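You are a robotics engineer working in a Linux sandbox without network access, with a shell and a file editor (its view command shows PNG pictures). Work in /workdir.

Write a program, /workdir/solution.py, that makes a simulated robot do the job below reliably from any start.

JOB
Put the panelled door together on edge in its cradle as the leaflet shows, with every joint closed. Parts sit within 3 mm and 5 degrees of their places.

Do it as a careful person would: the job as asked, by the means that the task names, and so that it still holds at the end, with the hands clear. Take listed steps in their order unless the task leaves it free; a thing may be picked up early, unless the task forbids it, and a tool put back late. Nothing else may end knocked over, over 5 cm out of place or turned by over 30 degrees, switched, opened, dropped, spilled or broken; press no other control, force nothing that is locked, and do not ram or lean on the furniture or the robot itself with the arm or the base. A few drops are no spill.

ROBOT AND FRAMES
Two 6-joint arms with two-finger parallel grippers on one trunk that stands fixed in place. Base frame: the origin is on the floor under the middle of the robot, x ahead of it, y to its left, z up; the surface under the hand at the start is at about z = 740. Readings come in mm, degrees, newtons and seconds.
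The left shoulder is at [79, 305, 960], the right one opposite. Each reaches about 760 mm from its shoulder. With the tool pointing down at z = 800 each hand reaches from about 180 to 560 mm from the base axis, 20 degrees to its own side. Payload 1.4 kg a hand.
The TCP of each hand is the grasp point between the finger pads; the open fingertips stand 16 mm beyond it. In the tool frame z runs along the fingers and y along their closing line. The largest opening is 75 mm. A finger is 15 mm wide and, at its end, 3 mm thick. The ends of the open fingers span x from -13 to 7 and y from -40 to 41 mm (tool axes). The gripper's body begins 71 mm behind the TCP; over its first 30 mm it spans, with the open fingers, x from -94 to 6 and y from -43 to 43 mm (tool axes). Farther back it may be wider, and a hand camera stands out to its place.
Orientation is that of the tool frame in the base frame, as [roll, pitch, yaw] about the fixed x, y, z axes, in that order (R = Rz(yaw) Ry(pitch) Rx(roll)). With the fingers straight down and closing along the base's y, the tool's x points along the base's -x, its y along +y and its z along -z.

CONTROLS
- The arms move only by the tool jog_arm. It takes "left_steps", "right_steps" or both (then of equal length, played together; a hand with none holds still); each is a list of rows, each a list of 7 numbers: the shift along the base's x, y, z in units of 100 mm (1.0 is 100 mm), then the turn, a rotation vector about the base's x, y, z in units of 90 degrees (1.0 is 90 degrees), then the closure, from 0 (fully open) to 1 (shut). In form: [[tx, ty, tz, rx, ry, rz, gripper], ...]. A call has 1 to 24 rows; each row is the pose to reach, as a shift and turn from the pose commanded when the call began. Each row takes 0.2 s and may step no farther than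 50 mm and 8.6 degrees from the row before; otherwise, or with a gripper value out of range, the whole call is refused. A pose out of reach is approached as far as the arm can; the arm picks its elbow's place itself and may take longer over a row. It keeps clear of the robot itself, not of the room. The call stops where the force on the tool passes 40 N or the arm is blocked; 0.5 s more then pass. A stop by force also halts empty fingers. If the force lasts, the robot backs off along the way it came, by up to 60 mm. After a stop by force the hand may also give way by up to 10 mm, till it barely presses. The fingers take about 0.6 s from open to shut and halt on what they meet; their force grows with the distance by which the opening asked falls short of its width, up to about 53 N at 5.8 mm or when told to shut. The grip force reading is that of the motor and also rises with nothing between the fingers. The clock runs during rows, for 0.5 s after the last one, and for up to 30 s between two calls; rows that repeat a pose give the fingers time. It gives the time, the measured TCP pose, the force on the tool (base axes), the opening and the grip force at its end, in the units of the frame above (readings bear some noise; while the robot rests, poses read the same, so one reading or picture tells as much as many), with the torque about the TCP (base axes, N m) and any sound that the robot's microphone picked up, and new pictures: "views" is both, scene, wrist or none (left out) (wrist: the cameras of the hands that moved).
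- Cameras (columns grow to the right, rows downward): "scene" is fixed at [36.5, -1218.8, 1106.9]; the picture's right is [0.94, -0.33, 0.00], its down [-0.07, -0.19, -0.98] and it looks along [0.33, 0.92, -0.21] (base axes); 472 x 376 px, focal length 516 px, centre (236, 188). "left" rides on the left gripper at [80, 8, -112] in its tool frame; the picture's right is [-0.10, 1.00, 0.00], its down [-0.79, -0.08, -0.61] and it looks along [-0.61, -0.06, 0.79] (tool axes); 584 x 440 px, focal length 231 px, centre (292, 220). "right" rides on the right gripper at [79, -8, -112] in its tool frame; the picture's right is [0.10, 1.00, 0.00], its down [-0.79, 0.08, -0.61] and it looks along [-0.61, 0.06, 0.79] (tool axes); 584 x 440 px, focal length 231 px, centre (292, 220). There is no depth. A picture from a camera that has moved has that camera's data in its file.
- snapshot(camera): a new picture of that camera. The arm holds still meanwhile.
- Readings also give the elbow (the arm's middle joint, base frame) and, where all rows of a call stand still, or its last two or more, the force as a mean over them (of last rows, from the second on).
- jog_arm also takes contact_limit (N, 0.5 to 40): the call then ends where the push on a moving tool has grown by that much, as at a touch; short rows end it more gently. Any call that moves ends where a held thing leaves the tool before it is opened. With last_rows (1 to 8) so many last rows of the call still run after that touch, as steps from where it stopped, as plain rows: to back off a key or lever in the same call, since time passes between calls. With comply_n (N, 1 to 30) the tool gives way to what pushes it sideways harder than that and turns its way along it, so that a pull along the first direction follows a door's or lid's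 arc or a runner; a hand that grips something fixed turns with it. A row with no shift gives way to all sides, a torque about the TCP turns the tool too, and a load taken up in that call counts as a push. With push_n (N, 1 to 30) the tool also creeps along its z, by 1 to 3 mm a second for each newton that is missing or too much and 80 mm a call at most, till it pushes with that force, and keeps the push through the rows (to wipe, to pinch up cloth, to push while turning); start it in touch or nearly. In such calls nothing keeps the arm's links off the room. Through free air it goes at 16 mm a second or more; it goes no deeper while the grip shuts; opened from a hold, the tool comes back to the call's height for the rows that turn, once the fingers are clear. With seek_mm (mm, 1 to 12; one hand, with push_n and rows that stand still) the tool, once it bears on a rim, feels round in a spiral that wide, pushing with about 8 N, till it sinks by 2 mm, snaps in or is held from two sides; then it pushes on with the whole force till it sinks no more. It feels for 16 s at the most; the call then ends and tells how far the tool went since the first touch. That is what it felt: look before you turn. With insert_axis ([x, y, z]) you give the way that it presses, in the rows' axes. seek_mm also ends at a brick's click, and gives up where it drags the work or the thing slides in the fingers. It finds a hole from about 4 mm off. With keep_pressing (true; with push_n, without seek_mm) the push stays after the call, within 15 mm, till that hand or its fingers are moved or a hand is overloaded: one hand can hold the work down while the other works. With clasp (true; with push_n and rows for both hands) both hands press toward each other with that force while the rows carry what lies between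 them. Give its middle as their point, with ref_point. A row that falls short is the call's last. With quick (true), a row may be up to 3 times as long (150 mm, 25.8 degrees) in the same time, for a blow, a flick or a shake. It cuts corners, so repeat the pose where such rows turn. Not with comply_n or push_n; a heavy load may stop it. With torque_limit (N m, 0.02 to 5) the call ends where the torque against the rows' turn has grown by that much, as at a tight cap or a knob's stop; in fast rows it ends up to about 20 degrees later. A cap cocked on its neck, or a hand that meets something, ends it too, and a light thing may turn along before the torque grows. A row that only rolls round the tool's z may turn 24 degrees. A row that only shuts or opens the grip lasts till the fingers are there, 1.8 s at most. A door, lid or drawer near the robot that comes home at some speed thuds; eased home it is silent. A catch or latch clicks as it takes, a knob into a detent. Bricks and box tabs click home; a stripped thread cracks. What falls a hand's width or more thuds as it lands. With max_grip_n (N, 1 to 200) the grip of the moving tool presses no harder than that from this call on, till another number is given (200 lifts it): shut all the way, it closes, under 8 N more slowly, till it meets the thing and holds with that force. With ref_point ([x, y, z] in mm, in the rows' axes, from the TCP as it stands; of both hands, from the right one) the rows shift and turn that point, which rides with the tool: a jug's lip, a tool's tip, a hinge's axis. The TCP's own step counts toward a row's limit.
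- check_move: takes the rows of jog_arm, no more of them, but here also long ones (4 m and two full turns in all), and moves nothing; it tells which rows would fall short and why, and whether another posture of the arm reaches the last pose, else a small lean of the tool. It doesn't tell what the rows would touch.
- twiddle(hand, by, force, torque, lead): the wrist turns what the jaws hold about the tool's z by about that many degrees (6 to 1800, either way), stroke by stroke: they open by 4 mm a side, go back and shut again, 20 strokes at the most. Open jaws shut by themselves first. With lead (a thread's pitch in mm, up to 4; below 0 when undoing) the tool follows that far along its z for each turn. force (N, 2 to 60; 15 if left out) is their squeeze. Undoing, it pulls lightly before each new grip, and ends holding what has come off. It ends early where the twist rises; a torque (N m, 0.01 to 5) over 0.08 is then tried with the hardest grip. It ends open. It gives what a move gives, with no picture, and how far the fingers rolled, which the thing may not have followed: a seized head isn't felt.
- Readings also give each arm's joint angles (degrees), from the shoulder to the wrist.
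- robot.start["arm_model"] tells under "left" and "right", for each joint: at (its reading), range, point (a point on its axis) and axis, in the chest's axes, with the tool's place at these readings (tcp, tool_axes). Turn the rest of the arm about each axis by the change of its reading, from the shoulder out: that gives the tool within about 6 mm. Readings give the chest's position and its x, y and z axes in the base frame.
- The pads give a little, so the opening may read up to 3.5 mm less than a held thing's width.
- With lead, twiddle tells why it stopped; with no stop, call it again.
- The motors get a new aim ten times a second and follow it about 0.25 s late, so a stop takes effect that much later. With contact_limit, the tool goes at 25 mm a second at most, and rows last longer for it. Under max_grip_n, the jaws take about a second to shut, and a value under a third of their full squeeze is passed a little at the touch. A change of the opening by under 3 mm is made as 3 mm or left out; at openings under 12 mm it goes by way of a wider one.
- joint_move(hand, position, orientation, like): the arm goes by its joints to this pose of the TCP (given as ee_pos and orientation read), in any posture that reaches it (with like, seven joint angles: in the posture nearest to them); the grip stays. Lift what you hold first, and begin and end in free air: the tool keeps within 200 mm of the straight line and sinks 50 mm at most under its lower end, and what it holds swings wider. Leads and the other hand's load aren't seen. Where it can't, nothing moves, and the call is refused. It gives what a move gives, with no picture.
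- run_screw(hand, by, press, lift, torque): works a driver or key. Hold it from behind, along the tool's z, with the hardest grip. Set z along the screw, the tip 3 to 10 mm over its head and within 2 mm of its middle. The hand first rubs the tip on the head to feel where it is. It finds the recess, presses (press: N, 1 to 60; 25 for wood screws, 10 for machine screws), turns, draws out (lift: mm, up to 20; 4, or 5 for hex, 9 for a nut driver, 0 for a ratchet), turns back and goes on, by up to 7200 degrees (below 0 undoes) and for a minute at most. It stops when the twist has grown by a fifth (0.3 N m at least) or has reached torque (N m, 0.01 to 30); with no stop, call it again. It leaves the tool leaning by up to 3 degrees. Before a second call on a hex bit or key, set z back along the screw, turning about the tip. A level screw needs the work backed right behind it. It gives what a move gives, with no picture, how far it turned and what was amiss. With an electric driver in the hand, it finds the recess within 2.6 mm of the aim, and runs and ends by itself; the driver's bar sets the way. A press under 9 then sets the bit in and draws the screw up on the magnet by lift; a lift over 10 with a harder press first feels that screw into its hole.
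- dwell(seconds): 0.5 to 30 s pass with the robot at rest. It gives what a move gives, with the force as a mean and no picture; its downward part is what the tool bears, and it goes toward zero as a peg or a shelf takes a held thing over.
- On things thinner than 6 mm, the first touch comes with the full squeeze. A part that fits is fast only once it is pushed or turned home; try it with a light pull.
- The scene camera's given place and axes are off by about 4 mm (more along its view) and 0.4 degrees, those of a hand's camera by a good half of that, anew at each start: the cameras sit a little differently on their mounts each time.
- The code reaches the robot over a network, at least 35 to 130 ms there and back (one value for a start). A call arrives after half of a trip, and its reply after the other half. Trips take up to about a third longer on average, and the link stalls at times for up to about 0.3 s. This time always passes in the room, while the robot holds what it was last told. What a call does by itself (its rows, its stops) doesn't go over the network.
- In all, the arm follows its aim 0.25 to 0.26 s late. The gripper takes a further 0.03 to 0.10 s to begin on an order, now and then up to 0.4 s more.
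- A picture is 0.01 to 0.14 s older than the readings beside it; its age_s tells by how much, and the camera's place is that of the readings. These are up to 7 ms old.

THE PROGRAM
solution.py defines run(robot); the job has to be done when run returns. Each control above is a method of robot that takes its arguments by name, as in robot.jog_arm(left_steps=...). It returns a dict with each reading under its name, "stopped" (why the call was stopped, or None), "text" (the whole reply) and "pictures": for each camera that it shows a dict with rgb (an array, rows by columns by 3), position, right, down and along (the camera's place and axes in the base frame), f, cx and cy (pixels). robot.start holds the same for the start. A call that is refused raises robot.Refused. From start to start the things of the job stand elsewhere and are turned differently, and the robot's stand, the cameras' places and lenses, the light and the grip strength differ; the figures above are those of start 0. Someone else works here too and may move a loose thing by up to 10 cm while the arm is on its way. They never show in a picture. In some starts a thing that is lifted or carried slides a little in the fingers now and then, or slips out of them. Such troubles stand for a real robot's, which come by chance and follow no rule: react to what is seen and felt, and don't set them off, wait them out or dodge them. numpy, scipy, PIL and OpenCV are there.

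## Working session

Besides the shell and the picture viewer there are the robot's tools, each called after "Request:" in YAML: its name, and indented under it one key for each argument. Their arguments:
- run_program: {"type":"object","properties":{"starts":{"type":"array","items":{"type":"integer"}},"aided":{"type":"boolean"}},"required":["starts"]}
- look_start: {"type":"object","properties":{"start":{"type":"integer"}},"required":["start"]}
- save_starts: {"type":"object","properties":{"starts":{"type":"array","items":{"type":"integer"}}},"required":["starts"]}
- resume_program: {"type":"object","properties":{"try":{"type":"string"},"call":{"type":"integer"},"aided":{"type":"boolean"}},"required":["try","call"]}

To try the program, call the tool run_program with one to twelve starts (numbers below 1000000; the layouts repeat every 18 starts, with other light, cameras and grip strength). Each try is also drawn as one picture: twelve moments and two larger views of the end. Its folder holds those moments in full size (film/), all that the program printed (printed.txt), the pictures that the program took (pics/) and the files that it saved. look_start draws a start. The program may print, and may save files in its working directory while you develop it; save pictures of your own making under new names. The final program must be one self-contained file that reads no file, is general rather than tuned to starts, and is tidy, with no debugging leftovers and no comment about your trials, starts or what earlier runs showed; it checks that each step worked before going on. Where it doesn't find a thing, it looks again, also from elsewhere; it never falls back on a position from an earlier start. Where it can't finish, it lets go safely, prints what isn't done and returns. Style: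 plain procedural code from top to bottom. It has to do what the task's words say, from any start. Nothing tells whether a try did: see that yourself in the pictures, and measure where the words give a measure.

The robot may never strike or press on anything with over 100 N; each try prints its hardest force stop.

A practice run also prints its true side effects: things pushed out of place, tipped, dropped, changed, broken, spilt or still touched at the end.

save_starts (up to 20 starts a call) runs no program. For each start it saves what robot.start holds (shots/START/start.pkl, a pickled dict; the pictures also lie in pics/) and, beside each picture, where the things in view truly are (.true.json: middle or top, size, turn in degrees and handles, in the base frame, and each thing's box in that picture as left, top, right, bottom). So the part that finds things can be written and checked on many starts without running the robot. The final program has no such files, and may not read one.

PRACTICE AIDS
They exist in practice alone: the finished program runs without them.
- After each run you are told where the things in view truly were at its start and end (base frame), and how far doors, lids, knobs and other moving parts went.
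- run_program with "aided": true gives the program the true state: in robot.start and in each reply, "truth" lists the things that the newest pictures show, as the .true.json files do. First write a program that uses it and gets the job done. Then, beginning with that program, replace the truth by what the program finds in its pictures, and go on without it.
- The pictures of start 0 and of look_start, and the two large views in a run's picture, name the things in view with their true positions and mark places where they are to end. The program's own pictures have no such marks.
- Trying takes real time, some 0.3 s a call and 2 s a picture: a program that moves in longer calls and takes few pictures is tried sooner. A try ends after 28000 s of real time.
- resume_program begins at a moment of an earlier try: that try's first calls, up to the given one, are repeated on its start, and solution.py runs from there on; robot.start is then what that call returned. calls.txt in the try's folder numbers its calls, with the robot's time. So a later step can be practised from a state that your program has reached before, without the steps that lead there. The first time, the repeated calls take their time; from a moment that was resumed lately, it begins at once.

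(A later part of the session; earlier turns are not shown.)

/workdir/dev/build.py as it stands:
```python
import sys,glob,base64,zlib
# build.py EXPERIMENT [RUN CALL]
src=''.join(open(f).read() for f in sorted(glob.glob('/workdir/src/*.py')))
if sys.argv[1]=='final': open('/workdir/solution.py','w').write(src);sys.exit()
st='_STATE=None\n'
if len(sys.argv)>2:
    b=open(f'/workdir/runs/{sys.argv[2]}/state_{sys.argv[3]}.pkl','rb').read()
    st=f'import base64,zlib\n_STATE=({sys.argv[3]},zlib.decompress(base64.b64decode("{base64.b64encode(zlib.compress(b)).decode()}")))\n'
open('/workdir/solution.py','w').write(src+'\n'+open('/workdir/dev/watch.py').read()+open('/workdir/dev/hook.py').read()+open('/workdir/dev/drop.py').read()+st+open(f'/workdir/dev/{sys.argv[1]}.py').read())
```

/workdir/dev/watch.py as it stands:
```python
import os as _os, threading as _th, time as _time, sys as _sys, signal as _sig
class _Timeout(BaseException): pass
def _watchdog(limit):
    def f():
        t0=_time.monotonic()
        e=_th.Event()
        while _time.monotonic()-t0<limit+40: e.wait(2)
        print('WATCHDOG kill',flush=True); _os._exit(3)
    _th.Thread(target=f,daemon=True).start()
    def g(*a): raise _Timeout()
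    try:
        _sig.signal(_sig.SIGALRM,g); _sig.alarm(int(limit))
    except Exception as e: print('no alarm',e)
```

```bash
cd /workdir && grep -E 'RESULT|watch|poke|press|rub|TRIAL' runs/048_start134/out.txt | cut -c1-200 | head -30; cat runs/044_start134/calls.txt | wc -l; grep -n 'REFIT' runs/044_start134/out.txt | wc -l; grep -E 'MARK (fetched|handed) (second rail|)' runs/044_start138/out.txt | head; awk '/MARK checked 2/{f=1} /MARK checked 3/{f=0} f' runs/044_start138/out.txt | grep -E 'plan|watch|poke|rub|TRIAL' | cut -c1-120
```

```text
[119] poke [0.  0.6 0.  0.  0.  3. ] d=1.4 3.0 18.0 t=-0.0 -0.3 3.3 F=-0 -1 3 w=35.6
[121]    watch d=0.3 0.3 16.5 t=-0.2 0.0 3.1 F=-0 -1 3 w=35.6 
[122] press [ 0.  0. -3.] d=0.8 0.6 16.9 t=0.2 -0.2 3.0 F=4 1 2 w=35.6
[122] rub [0.  3.5 0. ] 2.5
[123] press [-0. -0. -7.] d=-16.4 0.3 2.3 t=0.8 2.7 1.7 F=0 2 0 w=35.6
[125]    watch d=-0.1 0.4 3.0 t=1.0 -3.8 1.8 F=0 2 0 w=35.6 
[125] TRIAL first rail True
[126] press [ 0.  0. -4.] d=0.4 1.2 0.2 t=0.5 -0.1 0.1 F=-5 -1 4 w=35.6
[127] press [ -0.  -0. -12.] d=0.1 1.4 -0.9 t=0.2 0.0 0.1 F=-1 -2 15 w=35.6
[128] press [ 0.  0. -2.] d=-0.1 1.1 -0.7 t=0.1 0.1 0.1 F=0 -1 3 w=35.6
[130]    watch d=0.1 0.8 0.3 t=0.0 -0.1 1.2 F=0 -1 3 w=35.6 
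727
38
[43] MARK fetched bottom stile t=86.4 cpu=13 real=73 checks=24
[110] MARK fetched first rail t=197.6 cpu=30 real=184 checks=72
[150] MARK fetched second rail t=276.7 cpu=40 real=245 checks=97
[166] MARK handed t=314.4 cpu=43 real=276 checks=107
[244] MARK fetched muntin t=476.1 cpu=67 real=450 checks=146
[291] MARK fetched first panel t=579.3 cpu=75 real=524 checks=177
[438] MARK fetched second panel t=775.2 cpu=82 real=660 checks=296
[518] MARK fetched top stile t=884.0 cpu=89 real=733 checks=352
[134] plan second rail rl c6.1 p-0,-31 dir0/75 h0
[171] poke [0.  0.6 0.  0.  0.  0. ] d=1.4 4.8 18.7 t=0.3 0.3 -0.3 F=-1 -1 2 w=35.6
[173]    watch d=1.8 5.9 18.5 t=0.2 0.1 -0.1 F=-1 -1 2 w=35.6 
[174] rub [-1.01 -3.35 -0.  ] -0.0
[177]    watch d=-0.9 2.1 18.3 t=0.6 0.6 0.5 F=-3 2 10 w=35.6 
[178] rub [-0. -5. -0.] -0.0
[181]    watch d=0.1 -1.8 16.6 t=-0.8 0.1 0.4 F=-2 0 11 w=35.6 
[182] poke [-1.8 -4.7  0.  -0.2 -0.1  0.1] d=-2.2 0.4 17.6 t=0.5 0.2 -0.3 F=-2 1 4 w=35.6
[184]    watch d=-2.6 1.2 18.6 t=0.6 0.4 -0.3 F=-2 1 4 w=35.6 
[185] rub [ 3.17 -1.47 -0.  ] -0.0
[188]    watch d=-1.2 -0.0 18.5 t=-0.2 0.3 0.3 F=-1 4 8 w=35.6 
[189] rub [0. 5. 0.] -0.0
[192]    watch d=15.6 19.8 4.7 t=1.0 -1.9 -4.5 F=-1 -4 4 w=35.6 
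[193] poke [ 0.9 -5.3  0.  -0.8 -0.6  0.5] d=1.4 -4.8 16.5 t=-0.9 -0.7 0.6 F=-1 1 4 w=35.6
[195]    watch d=0.9 -4.0 17.5 t=-0.9 -0.6 0.6 F=-1 1 4 w=35.6 
[196] rub [0.  3.5 0. ] -0.0
[199]    watch d=0.2 -0.3 16.8 t=-0.4 0.2 0.2 F=-1 1 9 w=35.6 
[200] rub [0. 5. 0.] -0.0
[203]    watch d=0.1 -0.2 16.6 t=0.2 0.5 0.4 F=-3 -0 10 w=35.6 
[204] poke [ 0.4 -3.   0.  -0.4 -0.3  0.2] d=1.2 -1.0 16.8 t=-0.3 -0.5 0.1 F=-1 0 3 w=35.6
[206]    watch d=0.3 0.1 17.4 t=-0.1 -0.5 0.1 F=-1 0 3 w=35.6 
[207] rub [0.  3.5 0. ] -0.0
[210]    watch d=0.3 -0.2 16.7 t=-0.0 0.6 0.4 F=-0 1 9 w=35.6 
[211] rub [0. 5. 0.] -0.0
[214]    watch d=0.2 -0.2 16.4 t=0.4 0.6 0.7 F=-2 2 9 w=35.6 
[215] poke [ 0.1 -2.5  0.  -0.2  0.   0.1] d=0.8 -1.2 16.0 t=0.3 0.3 0.4 F=-2 -1 3 w=35.6
[217]    watch d=0.6 -0.8 15.9 t=0.4 0.3 0.5 F=-2 -1 3 w=35.6 
[218] rub [0.  3.5 0. ] -0.0
[221]    watch d=0.5 -0.5 13.6 t=0.5 0.1 0.5 F=-1 -0 8 w=35.6 
[221] TRIAL second rail True
[226]    watch d=0.5 -0.6 0.6 t=-0.3 0.2 0.7 F=0 -3 3 w=35.6 
```

```bash
cd /workdir && python3 dev/build.py ex11 && wc -l src/*.py solution.py && timeout 550 python3 dev/mock2.py 3 | tail -5
```

```text
   153 src/a_kin.py
   184 src/b_see.py
   227 src/c_world.py
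   306 src/d_move.py
   401 src/e_find.py
   147 src/e_lost.py
   226 src/f_grasp.py
   723 src/g_work.py
  2531 solution.py
  4898 total
The door is together.
```

```bash
cd /workdir && cat src/g_work.py
```

```text
# ---------------------------------------------------------------- taking parts

def reach_for(S, name, hand, G, opening):
    """Brings open fingers to the pose G on a part. Tells whether the part was still in its place."""
    planned = where(S, name)
    set_fingers(S, hand, opening)
    travel(S, hand, solve(S, hand, backed(planned @ G, 45)))
    for distance in (22, 0):
        view = look(S, hand)
        check_length(S, view, name)
        count, quality = view["seen"].get("holder", (0, 0))
        if name in S.in_holder and name in view["lost"] and (count < 30 or quality < 0.75):
            S.missing = S.missing | S.in_holder | {"holder"}
        if name in S.missing or np.linalg.norm((where(S, name) - planned)[:3, 3]) > 14:
            return False
        settle(S, hand, backed(where(S, name) @ G, distance), 1.5)
    return True


def close_on(S, name, hand, G):
    """Shuts a hand on a part. Tells whether the part now lies between its pads; if not, the hand has withdrawn."""
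    width, opening = width_in(KINDS[name], G), S.arms[hand].width
    set_fingers(S, hand, 0)
    if name in RAILS and abs(S.arms[hand].width - GRIP_WIDTH["muntin"] + 0.6) < 1.2 and not S.things[name].hand and "muntin" not in S.done:
        swap(S, name, "muntin")
        S.unsure = S.unsure | {name}
    if name in S.in_holder and S.arms[hand].width < 1.5:
        lose(S, name)
    if name in S.unsure or not width - (7.5 if name in PANELS else 5.5) < S.arms[hand].width < width + 2.5:
        set_fingers(S, hand, opening)
        glide(S, hand, backed(hand_pose(S, hand), 45))
        return False
    T = hand_pose(S, hand)
    off = inv(T) @ where(S, name) @ G
    off = twist(np.r_[off[:3, 3], turn_of(off)] * (1, 0, 1, 0, 1, 0))
    define(S, name, T @ off @ inv(G), (2.5, 0.4, 2.5, 1, 1.5, 0.7), hand_state(S, hand)[1], hand, T)
    S.arms[hand].holds, S.in_holder = name, S.in_holder - {name}
    return True


def take(S, name, hand, G):
    """Grasps a part. Tells whether that has worked."""
    S.failures.append((name, hand, where(S, name) @ G))
    if reach_for(S, name, hand, G, opening_for(S, name, G)) and close_on(S, name, hand, G):
        S.failures.pop()
    return S.arms[hand].holds == name


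def turn_round(S, name):
    """Turns a part that can't be taken as it lies, by pinching it askew. A panel turns its holder along."""
    things = S.in_holder | {"holder"} if name in S.in_holder else {name}
    so_far, opening = S.holder_turn * (name in PANELS), GRIP_WIDTH[KINDS[name]] + 30
    before, options = where(S, min(things, key=len)), []
    G, dislike = all_grasps(KINDS[name])
    for angle in np.array([-24, -16, -8, 8, 16, 24]) - so_far:
        trial, cost = fork(S), abs(angle + so_far) / 8
        for thing in things:
            define(trial, thing, turned(where(S, thing), angle * EZ, where(S, name)[:3, 3]), 0.1)
        if name not in PANELS and gap(part_balls(name, where(trial, name)), pose(None, 5 * EZ), obstacles(S, skip=name)) < 3:
            continue
        for part in sorted(things - {"holder"}):
            plan = plan_part(trial, part)
            cost += plan.cost if plan else np.inf if part == name else 30
            define(trial, part, seat(S, part), 0.1)
        poses = where(S, name) @ G
        poses[:, :3, :3] = rot(angle * EZ) @ poses[:, :3, :3]
        for hand in HANDS if np.isfinite(cost) and 4 < abs(angle) < 30 else ():
            take_cost, has_room = takings(S, name, hand, poses, opening)
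            take_cost += np.linalg.norm((poses - where(S, name))[:, :2, 3], axis=1) / 20
            options += [(cost + take_cost[k], hand, poses[k], angle) for k, in cheapest(take_cost + dislike, has_room, 1)]
    if not options:
        raise Trouble(f"no hand can bring the {name} to its place")
    _, hand, T, angle = min(options, key=lambda option: option[0])
    park(S, OTHER[hand])
    if reach_for(S, name, hand, inv(where(S, name)) @ T, opening):
        for less in (8, 14, 20, 26, 32, 38, 75, 12):
            set_fingers(S, hand, opening - less)
        for thing in things:
            define(S, thing, turned(where(S, thing), angle * EZ, T[:3, 3]), (5, 5, 0.2, 0.2, 0.2, 4))
        S.missing, S.holder_turn = S.missing | things, S.holder_turn + angle * (name in PANELS)
        glide(S, hand, backed(hand_pose(S, hand), 45))
        find_missing(S)
        if name in PANELS:
            S.holder_turn += turn_of(where(S, "holder") @ inv(before))[2] - angle


def free_panel(S, name, hand):
    """Draws a panel out of its slot, or leaves it there again if the holder comes along. Tells whether it is out."""
    low, holder = hand_pose(S, hand), where(S, "holder")
    leant = turned(low, -1.5 * np.sign(SLOTS[name][0, 3]) * holder[:3, 1], apply(where(S, name), foot_of(name)))
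    move(S, hand, postures(S, hand, [shifted(leant, up * EZ) for up in (0, 0, 8, 16, 26, 36)]))
    settle(S, hand, shifted(leant, 34 * EZ), 4)
    loosen(S, "holder", (2, 2, 0, 0, 0, 1.5))
    with suppress(NoWay):
        view = go_look(S, [OTHER[hand]], corners(S, "holder"), 180, 480)
        refit(S, view, "holder", pose(None, np.outer((12, 22, 32), EZ)), (3, 3, 3, 2, 3, 2))
    park(S, OTHER[hand])
    if where(S, "holder")[2, 3] < TABLE + 8:
        return True
    define(S, "holder", holder, (5, 5, 0.2, 0.2, 0.2, 4))
    slide(S, name, low @ inv(grip_of(S, name)), -3 * EZ, 8)
    slotted = hand_pose(S, hand)[2, 3] < low[2, 3] + 8
    if slotted:
        let_go(S, name)
        S.in_holder = S.in_holder | {name}
    else:
        settle(S, hand, shifted(low, 45 * EZ), 4)
    S.missing = S.missing | S.in_holder | {"holder"}
    return not slotted


# ---------------------------------------------------------------- taking parts that have fallen

SCOOP_OPENING = 55


def laid(name, T):
    """The pose in which a part comes to lie on the bare table."""
    half = MODELS[KINDS[name]]["high"].max(0)
    k = np.argmax(np.abs(T[2, :3]) * (half < 20))
    R = Rot.align_vectors([EZ], [T[:3, k] * np.sign(T[2, k])])[0].as_matrix()
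    return pose(R @ T[:3, :3], (*T[:2, 3], TABLE + half[k]))


def touches(S, points):
    """Poses of a hand in which the lowest corner of its shut fingertips is at one of the points."""
    rng = np.random.default_rng(len(S.failures))
    R = Rot.from_euler("ZYZ", rng.uniform((-180, 115, -180), (180, 180, 180), (3000, 3)), degrees=True).as_matrix()
    tips = FINGERTIPS - np.clip(4 * R[:, 2], -1, 1) * (6, 2, 0)
    return pose(R, rng.choice(points, len(R)) - (R @ tips[..., None])[..., 0])


@cache
def scoop_paths(length, slope):
    """Turns that raise a panel from this slope, and tool poses that do it, in a level frame at its far edge."""
    level = [tool((14 - length, aside * (200 - length), 3), 0, 90, roll) @ pose(rot(skew * EY))
             for roll in (90, -90) for skew in range(-40, 41, 10) for aside in (-0.36, 0, 0.36)]
    x, _, z = rot(slope * EY) @ (-length, 0, 0)
    low, turns, paths = max(z - 10, 5.5), [], []
    for end in np.maximum((30, 40, 50, 60), slope + 10):
        for T in pose(rot(end * EY)) @ np.array(level):
            tip = apply(T, FINGERTIPS - np.sign(T[2, 1]) * SCOOP_OPENING / 2 * EY)
            spots = np.array([(x - 15, tip[1], low + 37), (x - 12, tip[1], low), (x + 12, tip[1], low), tip, tip + 40 * EZ])
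            turns.append(pose(rot((end - slope) * EY)))
            paths.append(shifted(T, spots - tip))
    return np.array(turns), np.array(paths)


def roomy(S, hand, runs, cost, opening, boxes, margins, count):
    """Indices of the cheapest runs of tool poses that keep these margins from the boxes."""
    def has_room(k):
        return np.all(clearance(S, hand, solve(S, hand, runs[k]), hand_balls(opening), boxes) > margins)

    return [k for k, in cheapest(cost, has_room, count)]


def side_by_side(S, hand, path, touch):
    """Whether a hand can scoop along a path while the other one is at the pose touch."""
    Q, R = solve(S, hand, path[1:4]), solve(S, OTHER[hand], touch)
    scooper, helper = arm_bodies(S, hand, Q[0]) + arm_bodies(S, hand, Q[2]), arm_bodies(S, OTHER[hand], R[0])
    return (clearance(S, OTHER[hand], R, hand_balls(0), as_boxes(scooper)).min() > 20
            and clearance(S, hand, Q, hand_balls(SCOOP_OPENING), as_boxes(helper)).min() > 20)


def scoops(S, name):
    """Ways to take a panel that lies about flat: one hand presses on its far tongue, the other gets under the near one."""
    T, boxes, shut = where(S, name), obstacles(S, skip=name, berth=8), hand_balls(0)
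    normal = T[:3, 0] * np.sign(T[2, 0])
    for edge in (50 * EY, -50 * EY, 75 * EZ, -75 * EZ) if name in PANELS else ():
        length, way = 2 * np.abs(edge).sum(), T[:3, :3] @ np.sign(edge)
        along, slope = np.cross(normal, way), -np.degrees(np.arcsin(way[2]))
        if abs(along[2]) > 0.2 or not -3 < slope < 50:
            continue
        F = pose(rot(-slope * along) @ np.array([way, along, normal]).T, apply(T, edge) - 3 * normal)
        turns, paths = (F @ poses for poses in scoop_paths(length, round(slope)))
        presses = touches(S, apply(T, edge) + 3 * normal - 6 * way + np.outer((-0.3, 0, 0.3), (200 - length) * along))
        raised, presses = turns @ inv(F) @ T, presses[presses[:, :3, 2] @ way < 0.2]
        presses = np.stack([presses, backed(presses, 45)], 1)
        path_cost, press_cost = (np.abs((poses[:, 0, :3, 3] - F[:3, 3]) @ along) / 40 for poses in (paths, presses))
        path_cost += 3 * np.abs(paths[:, 0, :3, 2] @ along) - 3 * paths[:, 0, 2, 2]
        press_cost += presses[:, 0, :3, 2] @ (2 * way + 3 * EZ)
        for hand, helper in OTHER.items():
            cost = path_cost + awkward(S, hand, paths) + shunned(S, name, hand, paths[:, 3])
            help_cost = press_cost + awkward(S, helper, presses) + shunned(S, name, helper, presses[:, 0])
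            some_paths = roomy(S, hand, paths, cost, SCOOP_OPENING, boxes, (10, 0, 0, 5, 5), 12)
            some_presses = roomy(S, helper, presses, help_cost, 0, boxes, 1, 60 * bool(some_paths))
            for k in some_paths:
                panel = as_boxes([(MODELS["panel"], raised[k])])
                fitting = (j for j in some_presses if gap(shut[shut[:, 2] < 0], presses[j, 0], panel) > 3
                           and side_by_side(S, hand, paths[k], presses[j]))
                for j in islice(fitting, 1):
                    yield cost[k] + help_cost[j], hand, *(inv(T) @ P for P in (paths[k], presses[j, 0], F, raised[k]))


def scoop(S, name):
    """Takes a panel that lies about flat. Tells whether there was a way to try."""
    best = min(scoops(S, name), key=lambda option: option[0], default=None)
    if best is None:
        return False
    _, hand, path, touch, edge, raised = best
    helper, T = OTHER[hand], where(S, name)
    S.failures += [(name, hand, T @ path[3]), (name, helper, T @ touch)]
    park(S, helper)
    set_fingers(S, hand, SCOOP_OPENING)
    travel(S, hand, solve(S, hand, T @ path[0]))
    look(S, hand)
    if name in S.missing or not reach_for(S, name, helper, backed(touch, 5), 0):
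        return True
    T = where(S, name)
    path, touch, pivot, raised = (T @ P for P in (path, touch, edge @ pose(None, -18 * EX), raised))
    bear(S, helper, [touch] * 4, -10 * EZ, apply(touch, FINGERTIPS))
    tipped = turned(T, 7 * pivot[:3, 1] * (corners(S, name)[:, 2].max() < TABLE + 20), pivot[:3, 3])
    define(S, name, tipped, (2, 2, 0.3, 0.3, 3, 1), thing_state(S, name)[1], frame=pivot)
    look(S, hand)
    if np.ptp(corners(S, name)[:, 2]) > 15:
        settle(S, hand, path[1], 1.5)
        glide(S, hand, path[2], 4)
        glide(S, hand, path[3], 5)
        settle(S, hand, path[3], 4)
        define(S, name, raised, 1.0)
        close_on(S, name, hand, inv(raised) @ path[3])
    bear(S, helper, [hand_pose(S, helper)], 2 * EZ, apply(touch, FINGERTIPS))
    glide(S, helper, backed(hand_pose(S, helper), 50))
    set_fingers(S, helper, 45)
    if S.arms[hand].holds:
        glide(S, hand, shifted(hand_pose(S, hand), 40 * EZ))
        loosen(S, name, (3, 0.1, 4, 0.3, 4, 0.3), hand_pose(S, hand))
        look(S, helper)
    else:
        lose(S, name)
    park(S, helper)
    return True


def can_take(S, name):
    G, _ = pick_grasps(S, name)
    for hand in HANDS:
        cost, has_room = takings(S, name, hand, where(S, name) @ G, opening_for(S, name, G) + 8)
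        if cheapest(np.where(cost < 3, cost, np.inf), has_room, 1):
            return True
    return any(scoops(S, name))


def drag_ways(S, name, tips):
    """Hands, tool poses and shifts, shortest first, that drag a part over the table to where it can be taken."""
    T, boxes, starts = where(S, name), obstacles(S, skip=name), touches(S, [tips])
    for way in [length * rot(angle * EZ) @ EX for length in (45, 80, 120, 170, 230) for angle in range(0, 360, 20)]:
        path, trial = np.linspace(0, way, 9), fork(S)
        room = gap(part_balls(name, T), pose(None, path + 4 * EZ), boxes)
        define(trial, name, laid(name, shifted(T, way)), 0.1)
        if (room.min() < min(room[0] - 1, 2) or gap(part_balls(name, where(trial, name)), pose(None, 8 * EZ), boxes) < 6
                or (T[:3, 3] + way)[0] < min(S.front + 40, T[0, 3]) or not can_take(trial, name)):
            continue
        poses = shifted(starts[:, None], np.vstack([path[::2] + 10 * EZ, 45 * EZ, way + 45 * EZ]))
        cost = np.array([awkward(S, hand, poses) + shunned(S, name, hand, starts) + 4 * starts[:, 2, 2] for hand in HANDS])
        for h, k in cheapest(cost, lambda h, k: clearance(S, HANDS[h], solve(S, HANDS[h], poses[k]), hand_balls(0), boxes).min() > 6, 1):
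            yield HANDS[h], starts[k], way


def drag(S, name):
    """Drags a fallen part to a better place, with the shut fingertips pressed on its top. Tells whether there is one."""
    T = where(S, name)
    tips = T[:3, 3] + EZ * min(MODELS[KINDS[name]]["high"][-1 if name in PANELS else 0] / (np.abs(T[2, :3]) + 1e-6))
    for hand, start, way in drag_ways(S, name, tips):
        S.failures.append((name, hand, start))
        park(S, OTHER[hand])
        set_fingers(S, hand, 0)
        travel(S, hand, solve(S, hand, shifted(start, 45 * EZ)))
        look(S, hand)
        start = shifted(start, (where(S, name) - T)[:3, 3])
        settle(S, hand, shifted(start, 12 * EZ), 2)
        path = np.linspace(0, way, int(np.linalg.norm(way) / 20) + 2)
        for k, shift in enumerate(path):
            force = -5 * EZ + 3 * way / np.linalg.norm(way) * (k > 0)
            bear(S, hand, line(hand_pose(S, hand), shifted(start, shift), 8), force, apply(hand_pose(S, hand), FINGERTIPS))
        define(S, name, shifted(T, way), 1.0)
        lose(S, name)
        bear(S, hand, [hand_pose(S, hand)], 2 * EZ, tips + way)
        glide(S, hand, shifted(hand_pose(S, hand), 70 * EZ))
        set_fingers(S, hand, 75)
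        return True
    return False


def fetch(S, name):
    """Picks a part up, unless a hand has it already. Gives the plan for it."""
    for _ in range(10):
        if not any(arm.holds for arm in S.arms.values()):
< truncated lines 291-403 >
...return [hand, OTHER[hand]]
    return [hand]


def sway(S, amount):
    """Takes the parts that are in the door to be at their seats, but leaning by about so many degrees."""
    carrier, pitch = "cradle", 0.05
    for name in [name for name in SEATS if name in S.done]:
        T = seat(S, name)
        define(S, name, T, (0.3, 0.4, 0.25, pitch, 0.15 + amount, 0.1), thing_state(S, carrier)[1], frame=T @ pose(None, foot_of(name)))
        carrier, pitch = name if name in STILES else carrier, 0.1 + amount / 2


def watch(S, eyes, amount=0.6):
    sway(S, amount)
    for hand in eyes:
        look(S, hand)


def cradle_stile(S, name, eyes):
    """Leads the stile into the cradle, which has no chamfer: one edge first, against an end and a side, then upright."""
    corner = np.array([-10, 140, -18])

    def at(roll, pitch, x, y, z):
        return leaning(seat(S, name), corner, (x - 0.5, 0.5 - y, z), (-pitch, -roll, 0))

    for up in (29, 25):
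        place(S, name, at(16, 3, 4.5, 8, up), 1.5, corner)
        watch(S, eyes)
    slide(S, name, at(16, 3, 4, 8, 15), -EZ, 3, corner * EZ)
    for y in (8, -7):
        creep(S, name, at(16, 3, 3.5, y, 15), 1.5, corner * EZ)
    down = (0, 0, 0.5, 0.5, -1), (0, 0, -6), 6
    for T, force, steps in (((16, -0.5, 2, -2, 15.5), (0, 5, -2), 4), ((16, 0, -2, -1, 15.5), (-2, 3, -2), 3),
                            ((0, 0, -1, -1, 11), (-2, 2, -2), 8), down):
        slide(S, name, at(*T), force, steps, corner * EZ)
    watch(S, eyes)
    if np.diff(ends(S, name)[:, 2])[0] > 10:
        for T, force, steps in (((0, 3, 0.5, -1, 7), (0, 7, -1), 4), ((0, 2, 0.5, -1, 5), (0, 4, -5), 3), down):
            slide(S, name, at(*T), force, steps, corner * EZ)
        watch(S, eyes)
    return ends(S, name)[:, 2].max() < DEPTH[name] - 5


def wiggle(S, name, T, push, yaw=0.0):
    """Pushes a part down toward a pose while the push circles and the part turns to and fro, so that it slips off edges."""
    angles = np.arange(12) * np.pi / 3
    forces = np.c_[2.5 * np.cos(angles), 2.5 * np.sin(angles), np.full(12, -push)]
    poses = [T @ pose(rot(yaw * np.sin(angle / 2) * EZ)) for angle in angles]
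    press(S, name, [*poses, T, T], [*forces, -push * EZ, -push * EZ], foot_of(name))


def ends(S, name):
    """How far the two ends of a part's lower edge are from their places."""
    half = min(MODELS[KINDS[name]]["high"][0, 1], 122) * (name not in STICKS)
    return np.array([offset(S, name, foot_of(name) + s * half * EY) for s in BOTH])


def mouths(S, name):
    """How far the two ends of a part's lower edge are from the openings under them, which sway with the frame."""
    return ends(S, name) - (np.array([offset(S, stick, 75 * EZ) * (1, 1, 0) for stick in UNDER[name]]) if name in UNDER else 0)


def poke(S, name, bias, swing):
    """Lifts a part and sets it down on its mates. Each joint takes a run-up, so that it lags alike each time."""
    hand, grip, depth = S.things[name].hand, grip_of(S, name), DEPTH[KINDS[name]]
    top = depth + (28 if name in PANELS else 11)
    rise = np.linspace(0, top - ends(S, name)[:, 2].min(), 4)[1:]
    heights = [top, top, *np.arange(top, depth + 4, -4), *(depth + np.array([3, 1, -1, -3, -4, -4, -4]))]
    poses = [shifted(where(S, name), up * EZ) for up in rise]
    poses += [leaning(seat(S, name), foot_of(name), bias[:3] + up * EZ, bias[3:]) for up in heights]
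    Q = postures(S, hand, [T @ grip for T in poses])
    Q[3:5] += swing
    send(S, hand, lead(S, hand, Q))


def rub(S, name, way, force, yaw):
    """Leads a stick that bears on the stile a little past its mortise, turns it to and fro there, and leads it back."""
    foot, goal, start = foot_of(name), seat(S, name), where(S, name)
    down = (offset(S, name, foot)[2] - 1) * EZ
    poses = [between(start, leaning(goal, foot, 1.5 * way + down, 0 * EZ), s) for s in np.linspace(0, 1, 9)[1:]]
    poses += [leaning(goal, foot, 1.5 * way + down, s * yaw * EZ) for s in (0, 0.6, 1, 1, 0.3, -0.4, -1, -1, 0)]
    poses += [leaning(goal, foot, s * way + down, 0 * EZ) for s in (1.2, 0.8, 0.4, 0, 0, 0)]
    aside = np.r_[np.linspace(0, 1, 9)[1:], np.ones(9), 0.6, 0.2, np.zeros(4)]
    press(S, name, poses, np.outer(force * aside, goal[:3, :3] @ way) - 3 * EZ, foot)


def coax_stick(S, name, attempt):
    """Rubs a tenon toward its mortise. Beside it, the tenon rides in the groove, which ends at a rail's mortise."""
    off = offset(S, name, foot_of(name)) @ SEATS[name][:3, :3]
    if attempt > 1 or abs(off[0]) > 3 or abs(off[1]) > 7:
        return False
    way = (-off * (1, 1, 0)) / np.linalg.norm(off[:2])
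    if abs(off[0]) < 1.2:
        way = EY * (1 if name in RAILS and off[1] < 1.5 else -np.sign(off[1]) * (-1) ** (attempt * (abs(off[1]) < 1)))
    rub(S, name, way, 3.5 + 1.5 * attempt, 2.5 + 1.5 * attempt)
    wiggle(S, name, raised(S, name, DEPTH["rail"] - 4), 7, 2.5 + 1.5 * attempt)
    return True


def coax_panel(S, name, attempt):
    """Sweeps a panel to and fro till first its lower corner, then the other one drops into its groove.

    The frame sways along, and slips under the panel at the ends of its play."""
    off, side, foot = mouths(S, name), leading_side(S, name), foot_of(name)
    miss, _, height = off[::side][0]
    if (abs(miss) > 4.5 and height > DEPTH["panel"] - 2) or np.abs(off[:, :2]).max() > 9 or height > DEPTH["panel"] + 10:
        return False
    for out in -np.sign(miss) * np.array([0, 1, -1, 1, 0]):
        goal = leaning(seat(S, name), foot, out * (PLAY_OF_FRAME + 4.5 + 1.5 * attempt) * EX, (-side * TILT, 2.5 * out, 1.5 * side * out))
        creep(S, name, goal, 2, foot, (DEPTH["panel"] - 5) * abs(out))
    return True


def coax_stile(S, name, attempt):
    """Sweeps the top stile across the frame till the tenons ride in its groove, and along till they find their mortises."""
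    off, foot = mouths(S, name), foot_of(name)
    if np.abs(off[:, :2]).max() > 3.5 and off[:, 2].min() > DEPTH[name] - 1.5:
        return False
    for x, y in -np.sign(off.mean(0)[:2]) * np.array([(0, 0), (1, 0), (-1, 0), (0, 1), (0, -1), (0, 0)]):
        goal = leaning(seat(S, name), foot, (x * (PLAY_OF_FRAME + 2.5 + attempt), y * (9 + attempt), 0), (0, 2.5 * x, 0))
        high_end = np.clip(-12 * np.diff(ends(S, name)[:, 2]), -80, 80) * EY
        creep(S, name, goal, 5, foot + high_end, (DEPTH[name] - 4) * abs(x + y))
    return True


def leading_side(S, name):
    """The end of a part that is nearer to the hand."""
    return 1 if backed(grip_of(S, name), 20)[1, 3] > 0 else -1


def entered(S, name):
    off = mouths(S, name)
    return off[:, 2].max() < DEPTH[KINDS[name]] - 3 and np.abs(off[:, :2]).max() < (5 if name in STICKS else 7)


def enter(S, name, eyes):
    """Sets a part onto its mates, and corrects the aim by where it lands. Tells whether it has gone in."""
    hand, depth, foot = S.things[name].hand, DEPTH[KINDS[name]], foot_of(name)
    coax = coax_stick if name in STICKS else coax_panel if name in PANELS else coax_stile
    swing = np.where(jacobian(hand, S.arms[hand].q, apply(where(S, name), foot))[2] > -0.01, 0.7, -0.7)
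    aim = np.array([0, 0.6 * (name in RAILS), 0, -TILT * leading_side(S, name) * (name in PANELS), 0, 0])
    bias, lags = aim, []
    for _ in range(4 if name in STICKS else 6):
        poke(S, name, bias, swing)
        watch(S, eyes, 0.2)
        landing = inv(seat(S, name)) @ where(S, name)
        lags.append(np.r_[mouths(S, name).mean(0) @ SEATS[name][:3, :3] * (1, 1, 0), turn_of(landing)] - bias)
        bias = aim - np.clip(np.median(lags[1:][-3:] or lags, 0), -8, 8)
        for attempt in range(5):
            if entered(S, name):
                return True
            if attempt == 4 or ends(S, name)[:, 2].max() < depth - 6 or not coax(S, name, attempt):
                break
            watch(S, eyes)
    return False


def let_go(S, name):
    """Eases the push on a part, opens the fingers and draws the hand away."""
    hand, kind = S.things[name].hand, KINDS[name]
    arm = S.arms[hand]
    send(S, hand, [arm.q + arm.sag] * 2)
    T, rows = thing_state(S, name)
    define(S, name, T, 0.3, rows)
    arm.holds = None
    set_fingers(S, hand, max(arm.width, GRIP_WIDTH[kind]) + 14)
    send(S, hand, lead(S, hand, postures(S, hand, line(hand_pose(S, hand), withdrawn(kind, hand_pose(S, hand)), 6))))


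def lower(S, name, plan, eyes):
    """Leads a part that has entered down to where the hand lets it go. Tells whether it has got there."""
    if name in PANELS:
        for up in np.linspace(DEPTH["panel"], plan.height, 5)[1:]:
            slide(S, name, raised(S, name, up), (0, 0, -0.5), 6)
            watch(S, eyes)
        return np.all(np.abs(ends(S, name)) < (6, 6, 76))
    slide(S, name, raised(S, name, -1), (0, 0, -4), 4)
    for push in (12, 18, 24):
        wiggle(S, name, raised(S, name, -1), push)
        slide(S, name, raised(S, name, 0), (0, 0, -2), 1)
        watch(S, eyes)
        if np.all(np.abs(ends(S, name)) < (7, 5, 1.5 + (push > 20))):
            return True
    return False


def draw_out(S, name, eyes):
    """Lifts a part straight out of its seat."""
    for pull in (0, 3, 6):
        off, top = ends(S, name), DEPTH[KINDS[name]] + 10
        if off[:, 2].min() < top - 7:
            slide(S, name, raised(S, name, top, off.mean(0)[:2]), pull * EZ, int((top - off[:, 2].min()) / 8) + 2)
            watch(S, eyes[:pull])


def put_in(S, name, plan):
    T, rows = thing_state(S, name)
    define(S, name, T @ plan.flip, 0, rows, plan.hand)
    S.failures.append((name, plan.hand, seat(S, name) @ grip_of(S, name)))
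    mate = cradle_stile if name == "bottom stile" else enter
    for aslant in (0, 45, -45, 0):
        eyes = bring(S, name, plan, aslant)
        if np.linalg.norm((plan.flip @ grip_of(S, name) - plan.grasp)[:3, 3]) > 30:
            raise Trouble(f"the {name} doesn't sit in the hand as planned")
        if mate(S, name, eyes) and lower(S, name, plan, eyes):
            break
        draw_out(S, name, eyes)
    else:
        raise Trouble(f"the {name} doesn't go in")
    S.failures.pop()
    let_go(S, name)
    S.done.append(name)
    sway(S, 0)


def face_colours(S, view, name):
    """The colours that a view shows of the nearer face of a part in the door."""
    C, (depth, half, _) = camera_state(S, view)[0], MODELS[KINDS[name]]["high"][0]
    T = inv(C) @ seat(S, name)
    face = np.meshgrid(depth * np.sign(inv(T)[0, 3]), np.linspace(-0.7, 0.7, 7) * half, np.arange(-63, 64, 7))
    X = apply(T, np.stack(face, -1).reshape(-1, 3))
    colours, seen = sample(view, view["rgb"], X)
    return colours[seen & (cast(scene_from(S, view, C), X / X[:, 2:])[0] > X[:, 2] - 6)] + 1


def fills_bay(S, view, name):
    """Whether a panel's bay shows dark walnut beside the muntin's light wood."""
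    walnut, ash = face_colours(S, view, name), face_colours(S, view, "muntin")
    if min(len(walnut), len(ash)) < 20:
        return False
    red, green, _ = (walnut / np.median(ash, 0)).T
    return np.mean((green < 0.75) & (red > 1.08 * green)) > 0.8


def check_door(S):
    """Looks at the door, and takes the parts that aren't in their seats off the list of what is done."""
    doubts = set(S.done)
    for _ in range(4):
        sway(S, 0.1)
        newest = S.done[-1]
        loosen(S, newest, 1.5 * np.eye(6)[2])
        view = go_look(S, HANDS, np.vstack([corners(S, name) for name in S.done]), 190, 340, np.array([(-0.8, 0, 0.6), (0.8, 0, 0.6)]))
        for name in [name for name in S.done if name not in PANELS and (name == newest or name in view["lost"])]:
            refit(S, view, name, pose(None, np.arange(0, 25, 6)[:, None] * EZ), (1, 1, 2, 1.5, 1.5, 0.5))
        doubts = {name for name in doubts if not (fills_bay(S, view, name) if name in PANELS else
                                                  name in view["seen"] and ends(S, name)[:, 2].max() < 2)}
        if not doubts:
            return
    for name in doubts:
        S.done.remove(name)
        if name in view["lost"] or name in PANELS:
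            lose(S, name)


# ---------------------------------------------------------------- the job

def back_off(S):
    """After some trouble: eases both arms, frees them from the work and takes the empty hands aside."""
    for hand, arm in sorted(S.arms.items(), key=lambda item: item[1].holds is not None):
        with suppress(Trouble):
            send(S, hand, [arm.q + arm.sag] * 2)
        with suppress(Trouble):
            if arm.holds is None:
                set_fingers(S, hand, min(max(arm.width + 14, 45), 75))
            elif np.linalg.norm(offset(S, arm.holds, foot_of(arm.holds))[:2]) < 30:
                draw_out(S, arm.holds, [hand])
        with suppress(Trouble):
            move(S, hand, np.array(way_out(S, hand, arm.q)))
        with suppress(Trouble):
            look(S, hand)
            if arm.holds is None:
                park(S, hand)


def lay_down(S, hand):
    """Lays what a hand holds on a free spot of the table."""
    name, rng = S.arms[hand].holds, np.random.default_rng(0)
    balls, boxes = carried_balls(S, hand), obstacles(S, hand)
    R = Rot.from_euler("ZYZ", rng.uniform((-180, 90, -180), (180, 180, 180), (3000, 3)), degrees=True).as_matrix()
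    T = pose(R, rng.uniform((250, -550, 0), (650, 550, 0), (len(R), 3)))
    T[:, 2, 3] = TABLE + 3 - (apply(T, balls[:, :3])[..., 2] - balls[:, 3]).min(1)
    T = T[np.argsort((T @ inv(grip_of(S, name)))[:, 2, 3])]
    for low in T[leeway(solve(S, hand, T)) > 8]:
        Q = solve(S, hand, shifted(low, np.array([[0], [30], [60]]) * EZ))
        if leeway(Q).min() > 5 and np.all(clearance(S, hand, Q, balls, boxes) > (1, 25, 35)):
            travel(S, hand, Q[-1])
            glide(S, hand, low)
            let_go(S, name)
            lose(S, name)
            return


def run(robot):
    S, setbacks = new_state(robot), []
    while len(setbacks) < 10 and len(S.done) < len(SEATS):
        count = len(S.done)
        name = next(name for name in (*(arm.holds for arm in S.arms.values()), *SEATS) if name and name not in S.done)
        try:
            plan = fetch(S, name)
            while plan.then:
                hand_over(S, name, plan)
                plan = plan.then
            put_in(S, name, plan)
            check_door(S)
            park_both(S)
        except (Trouble, robot.Refused) as trouble:
            print(f"Trying again: {trouble}.")
            back_off(S)
        setbacks += [name] * (count + 1 - len(S.done))
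        for hand, arm in S.arms.items():
            if arm.holds not in PANELS and setbacks.count(arm.holds) in (2, 4, 6):
                with suppress(Trouble):
                    lay_down(S, hand)
    for hand, arm in S.arms.items():
        with suppress(Trouble):
            if arm.holds:
                lay_down(S, hand)
            park(S, hand)
    left = [name for name in SEATS if name not in S.done]
    print("Not in place: " + ", ".join(left) + "." if left else "The door is together.")
```

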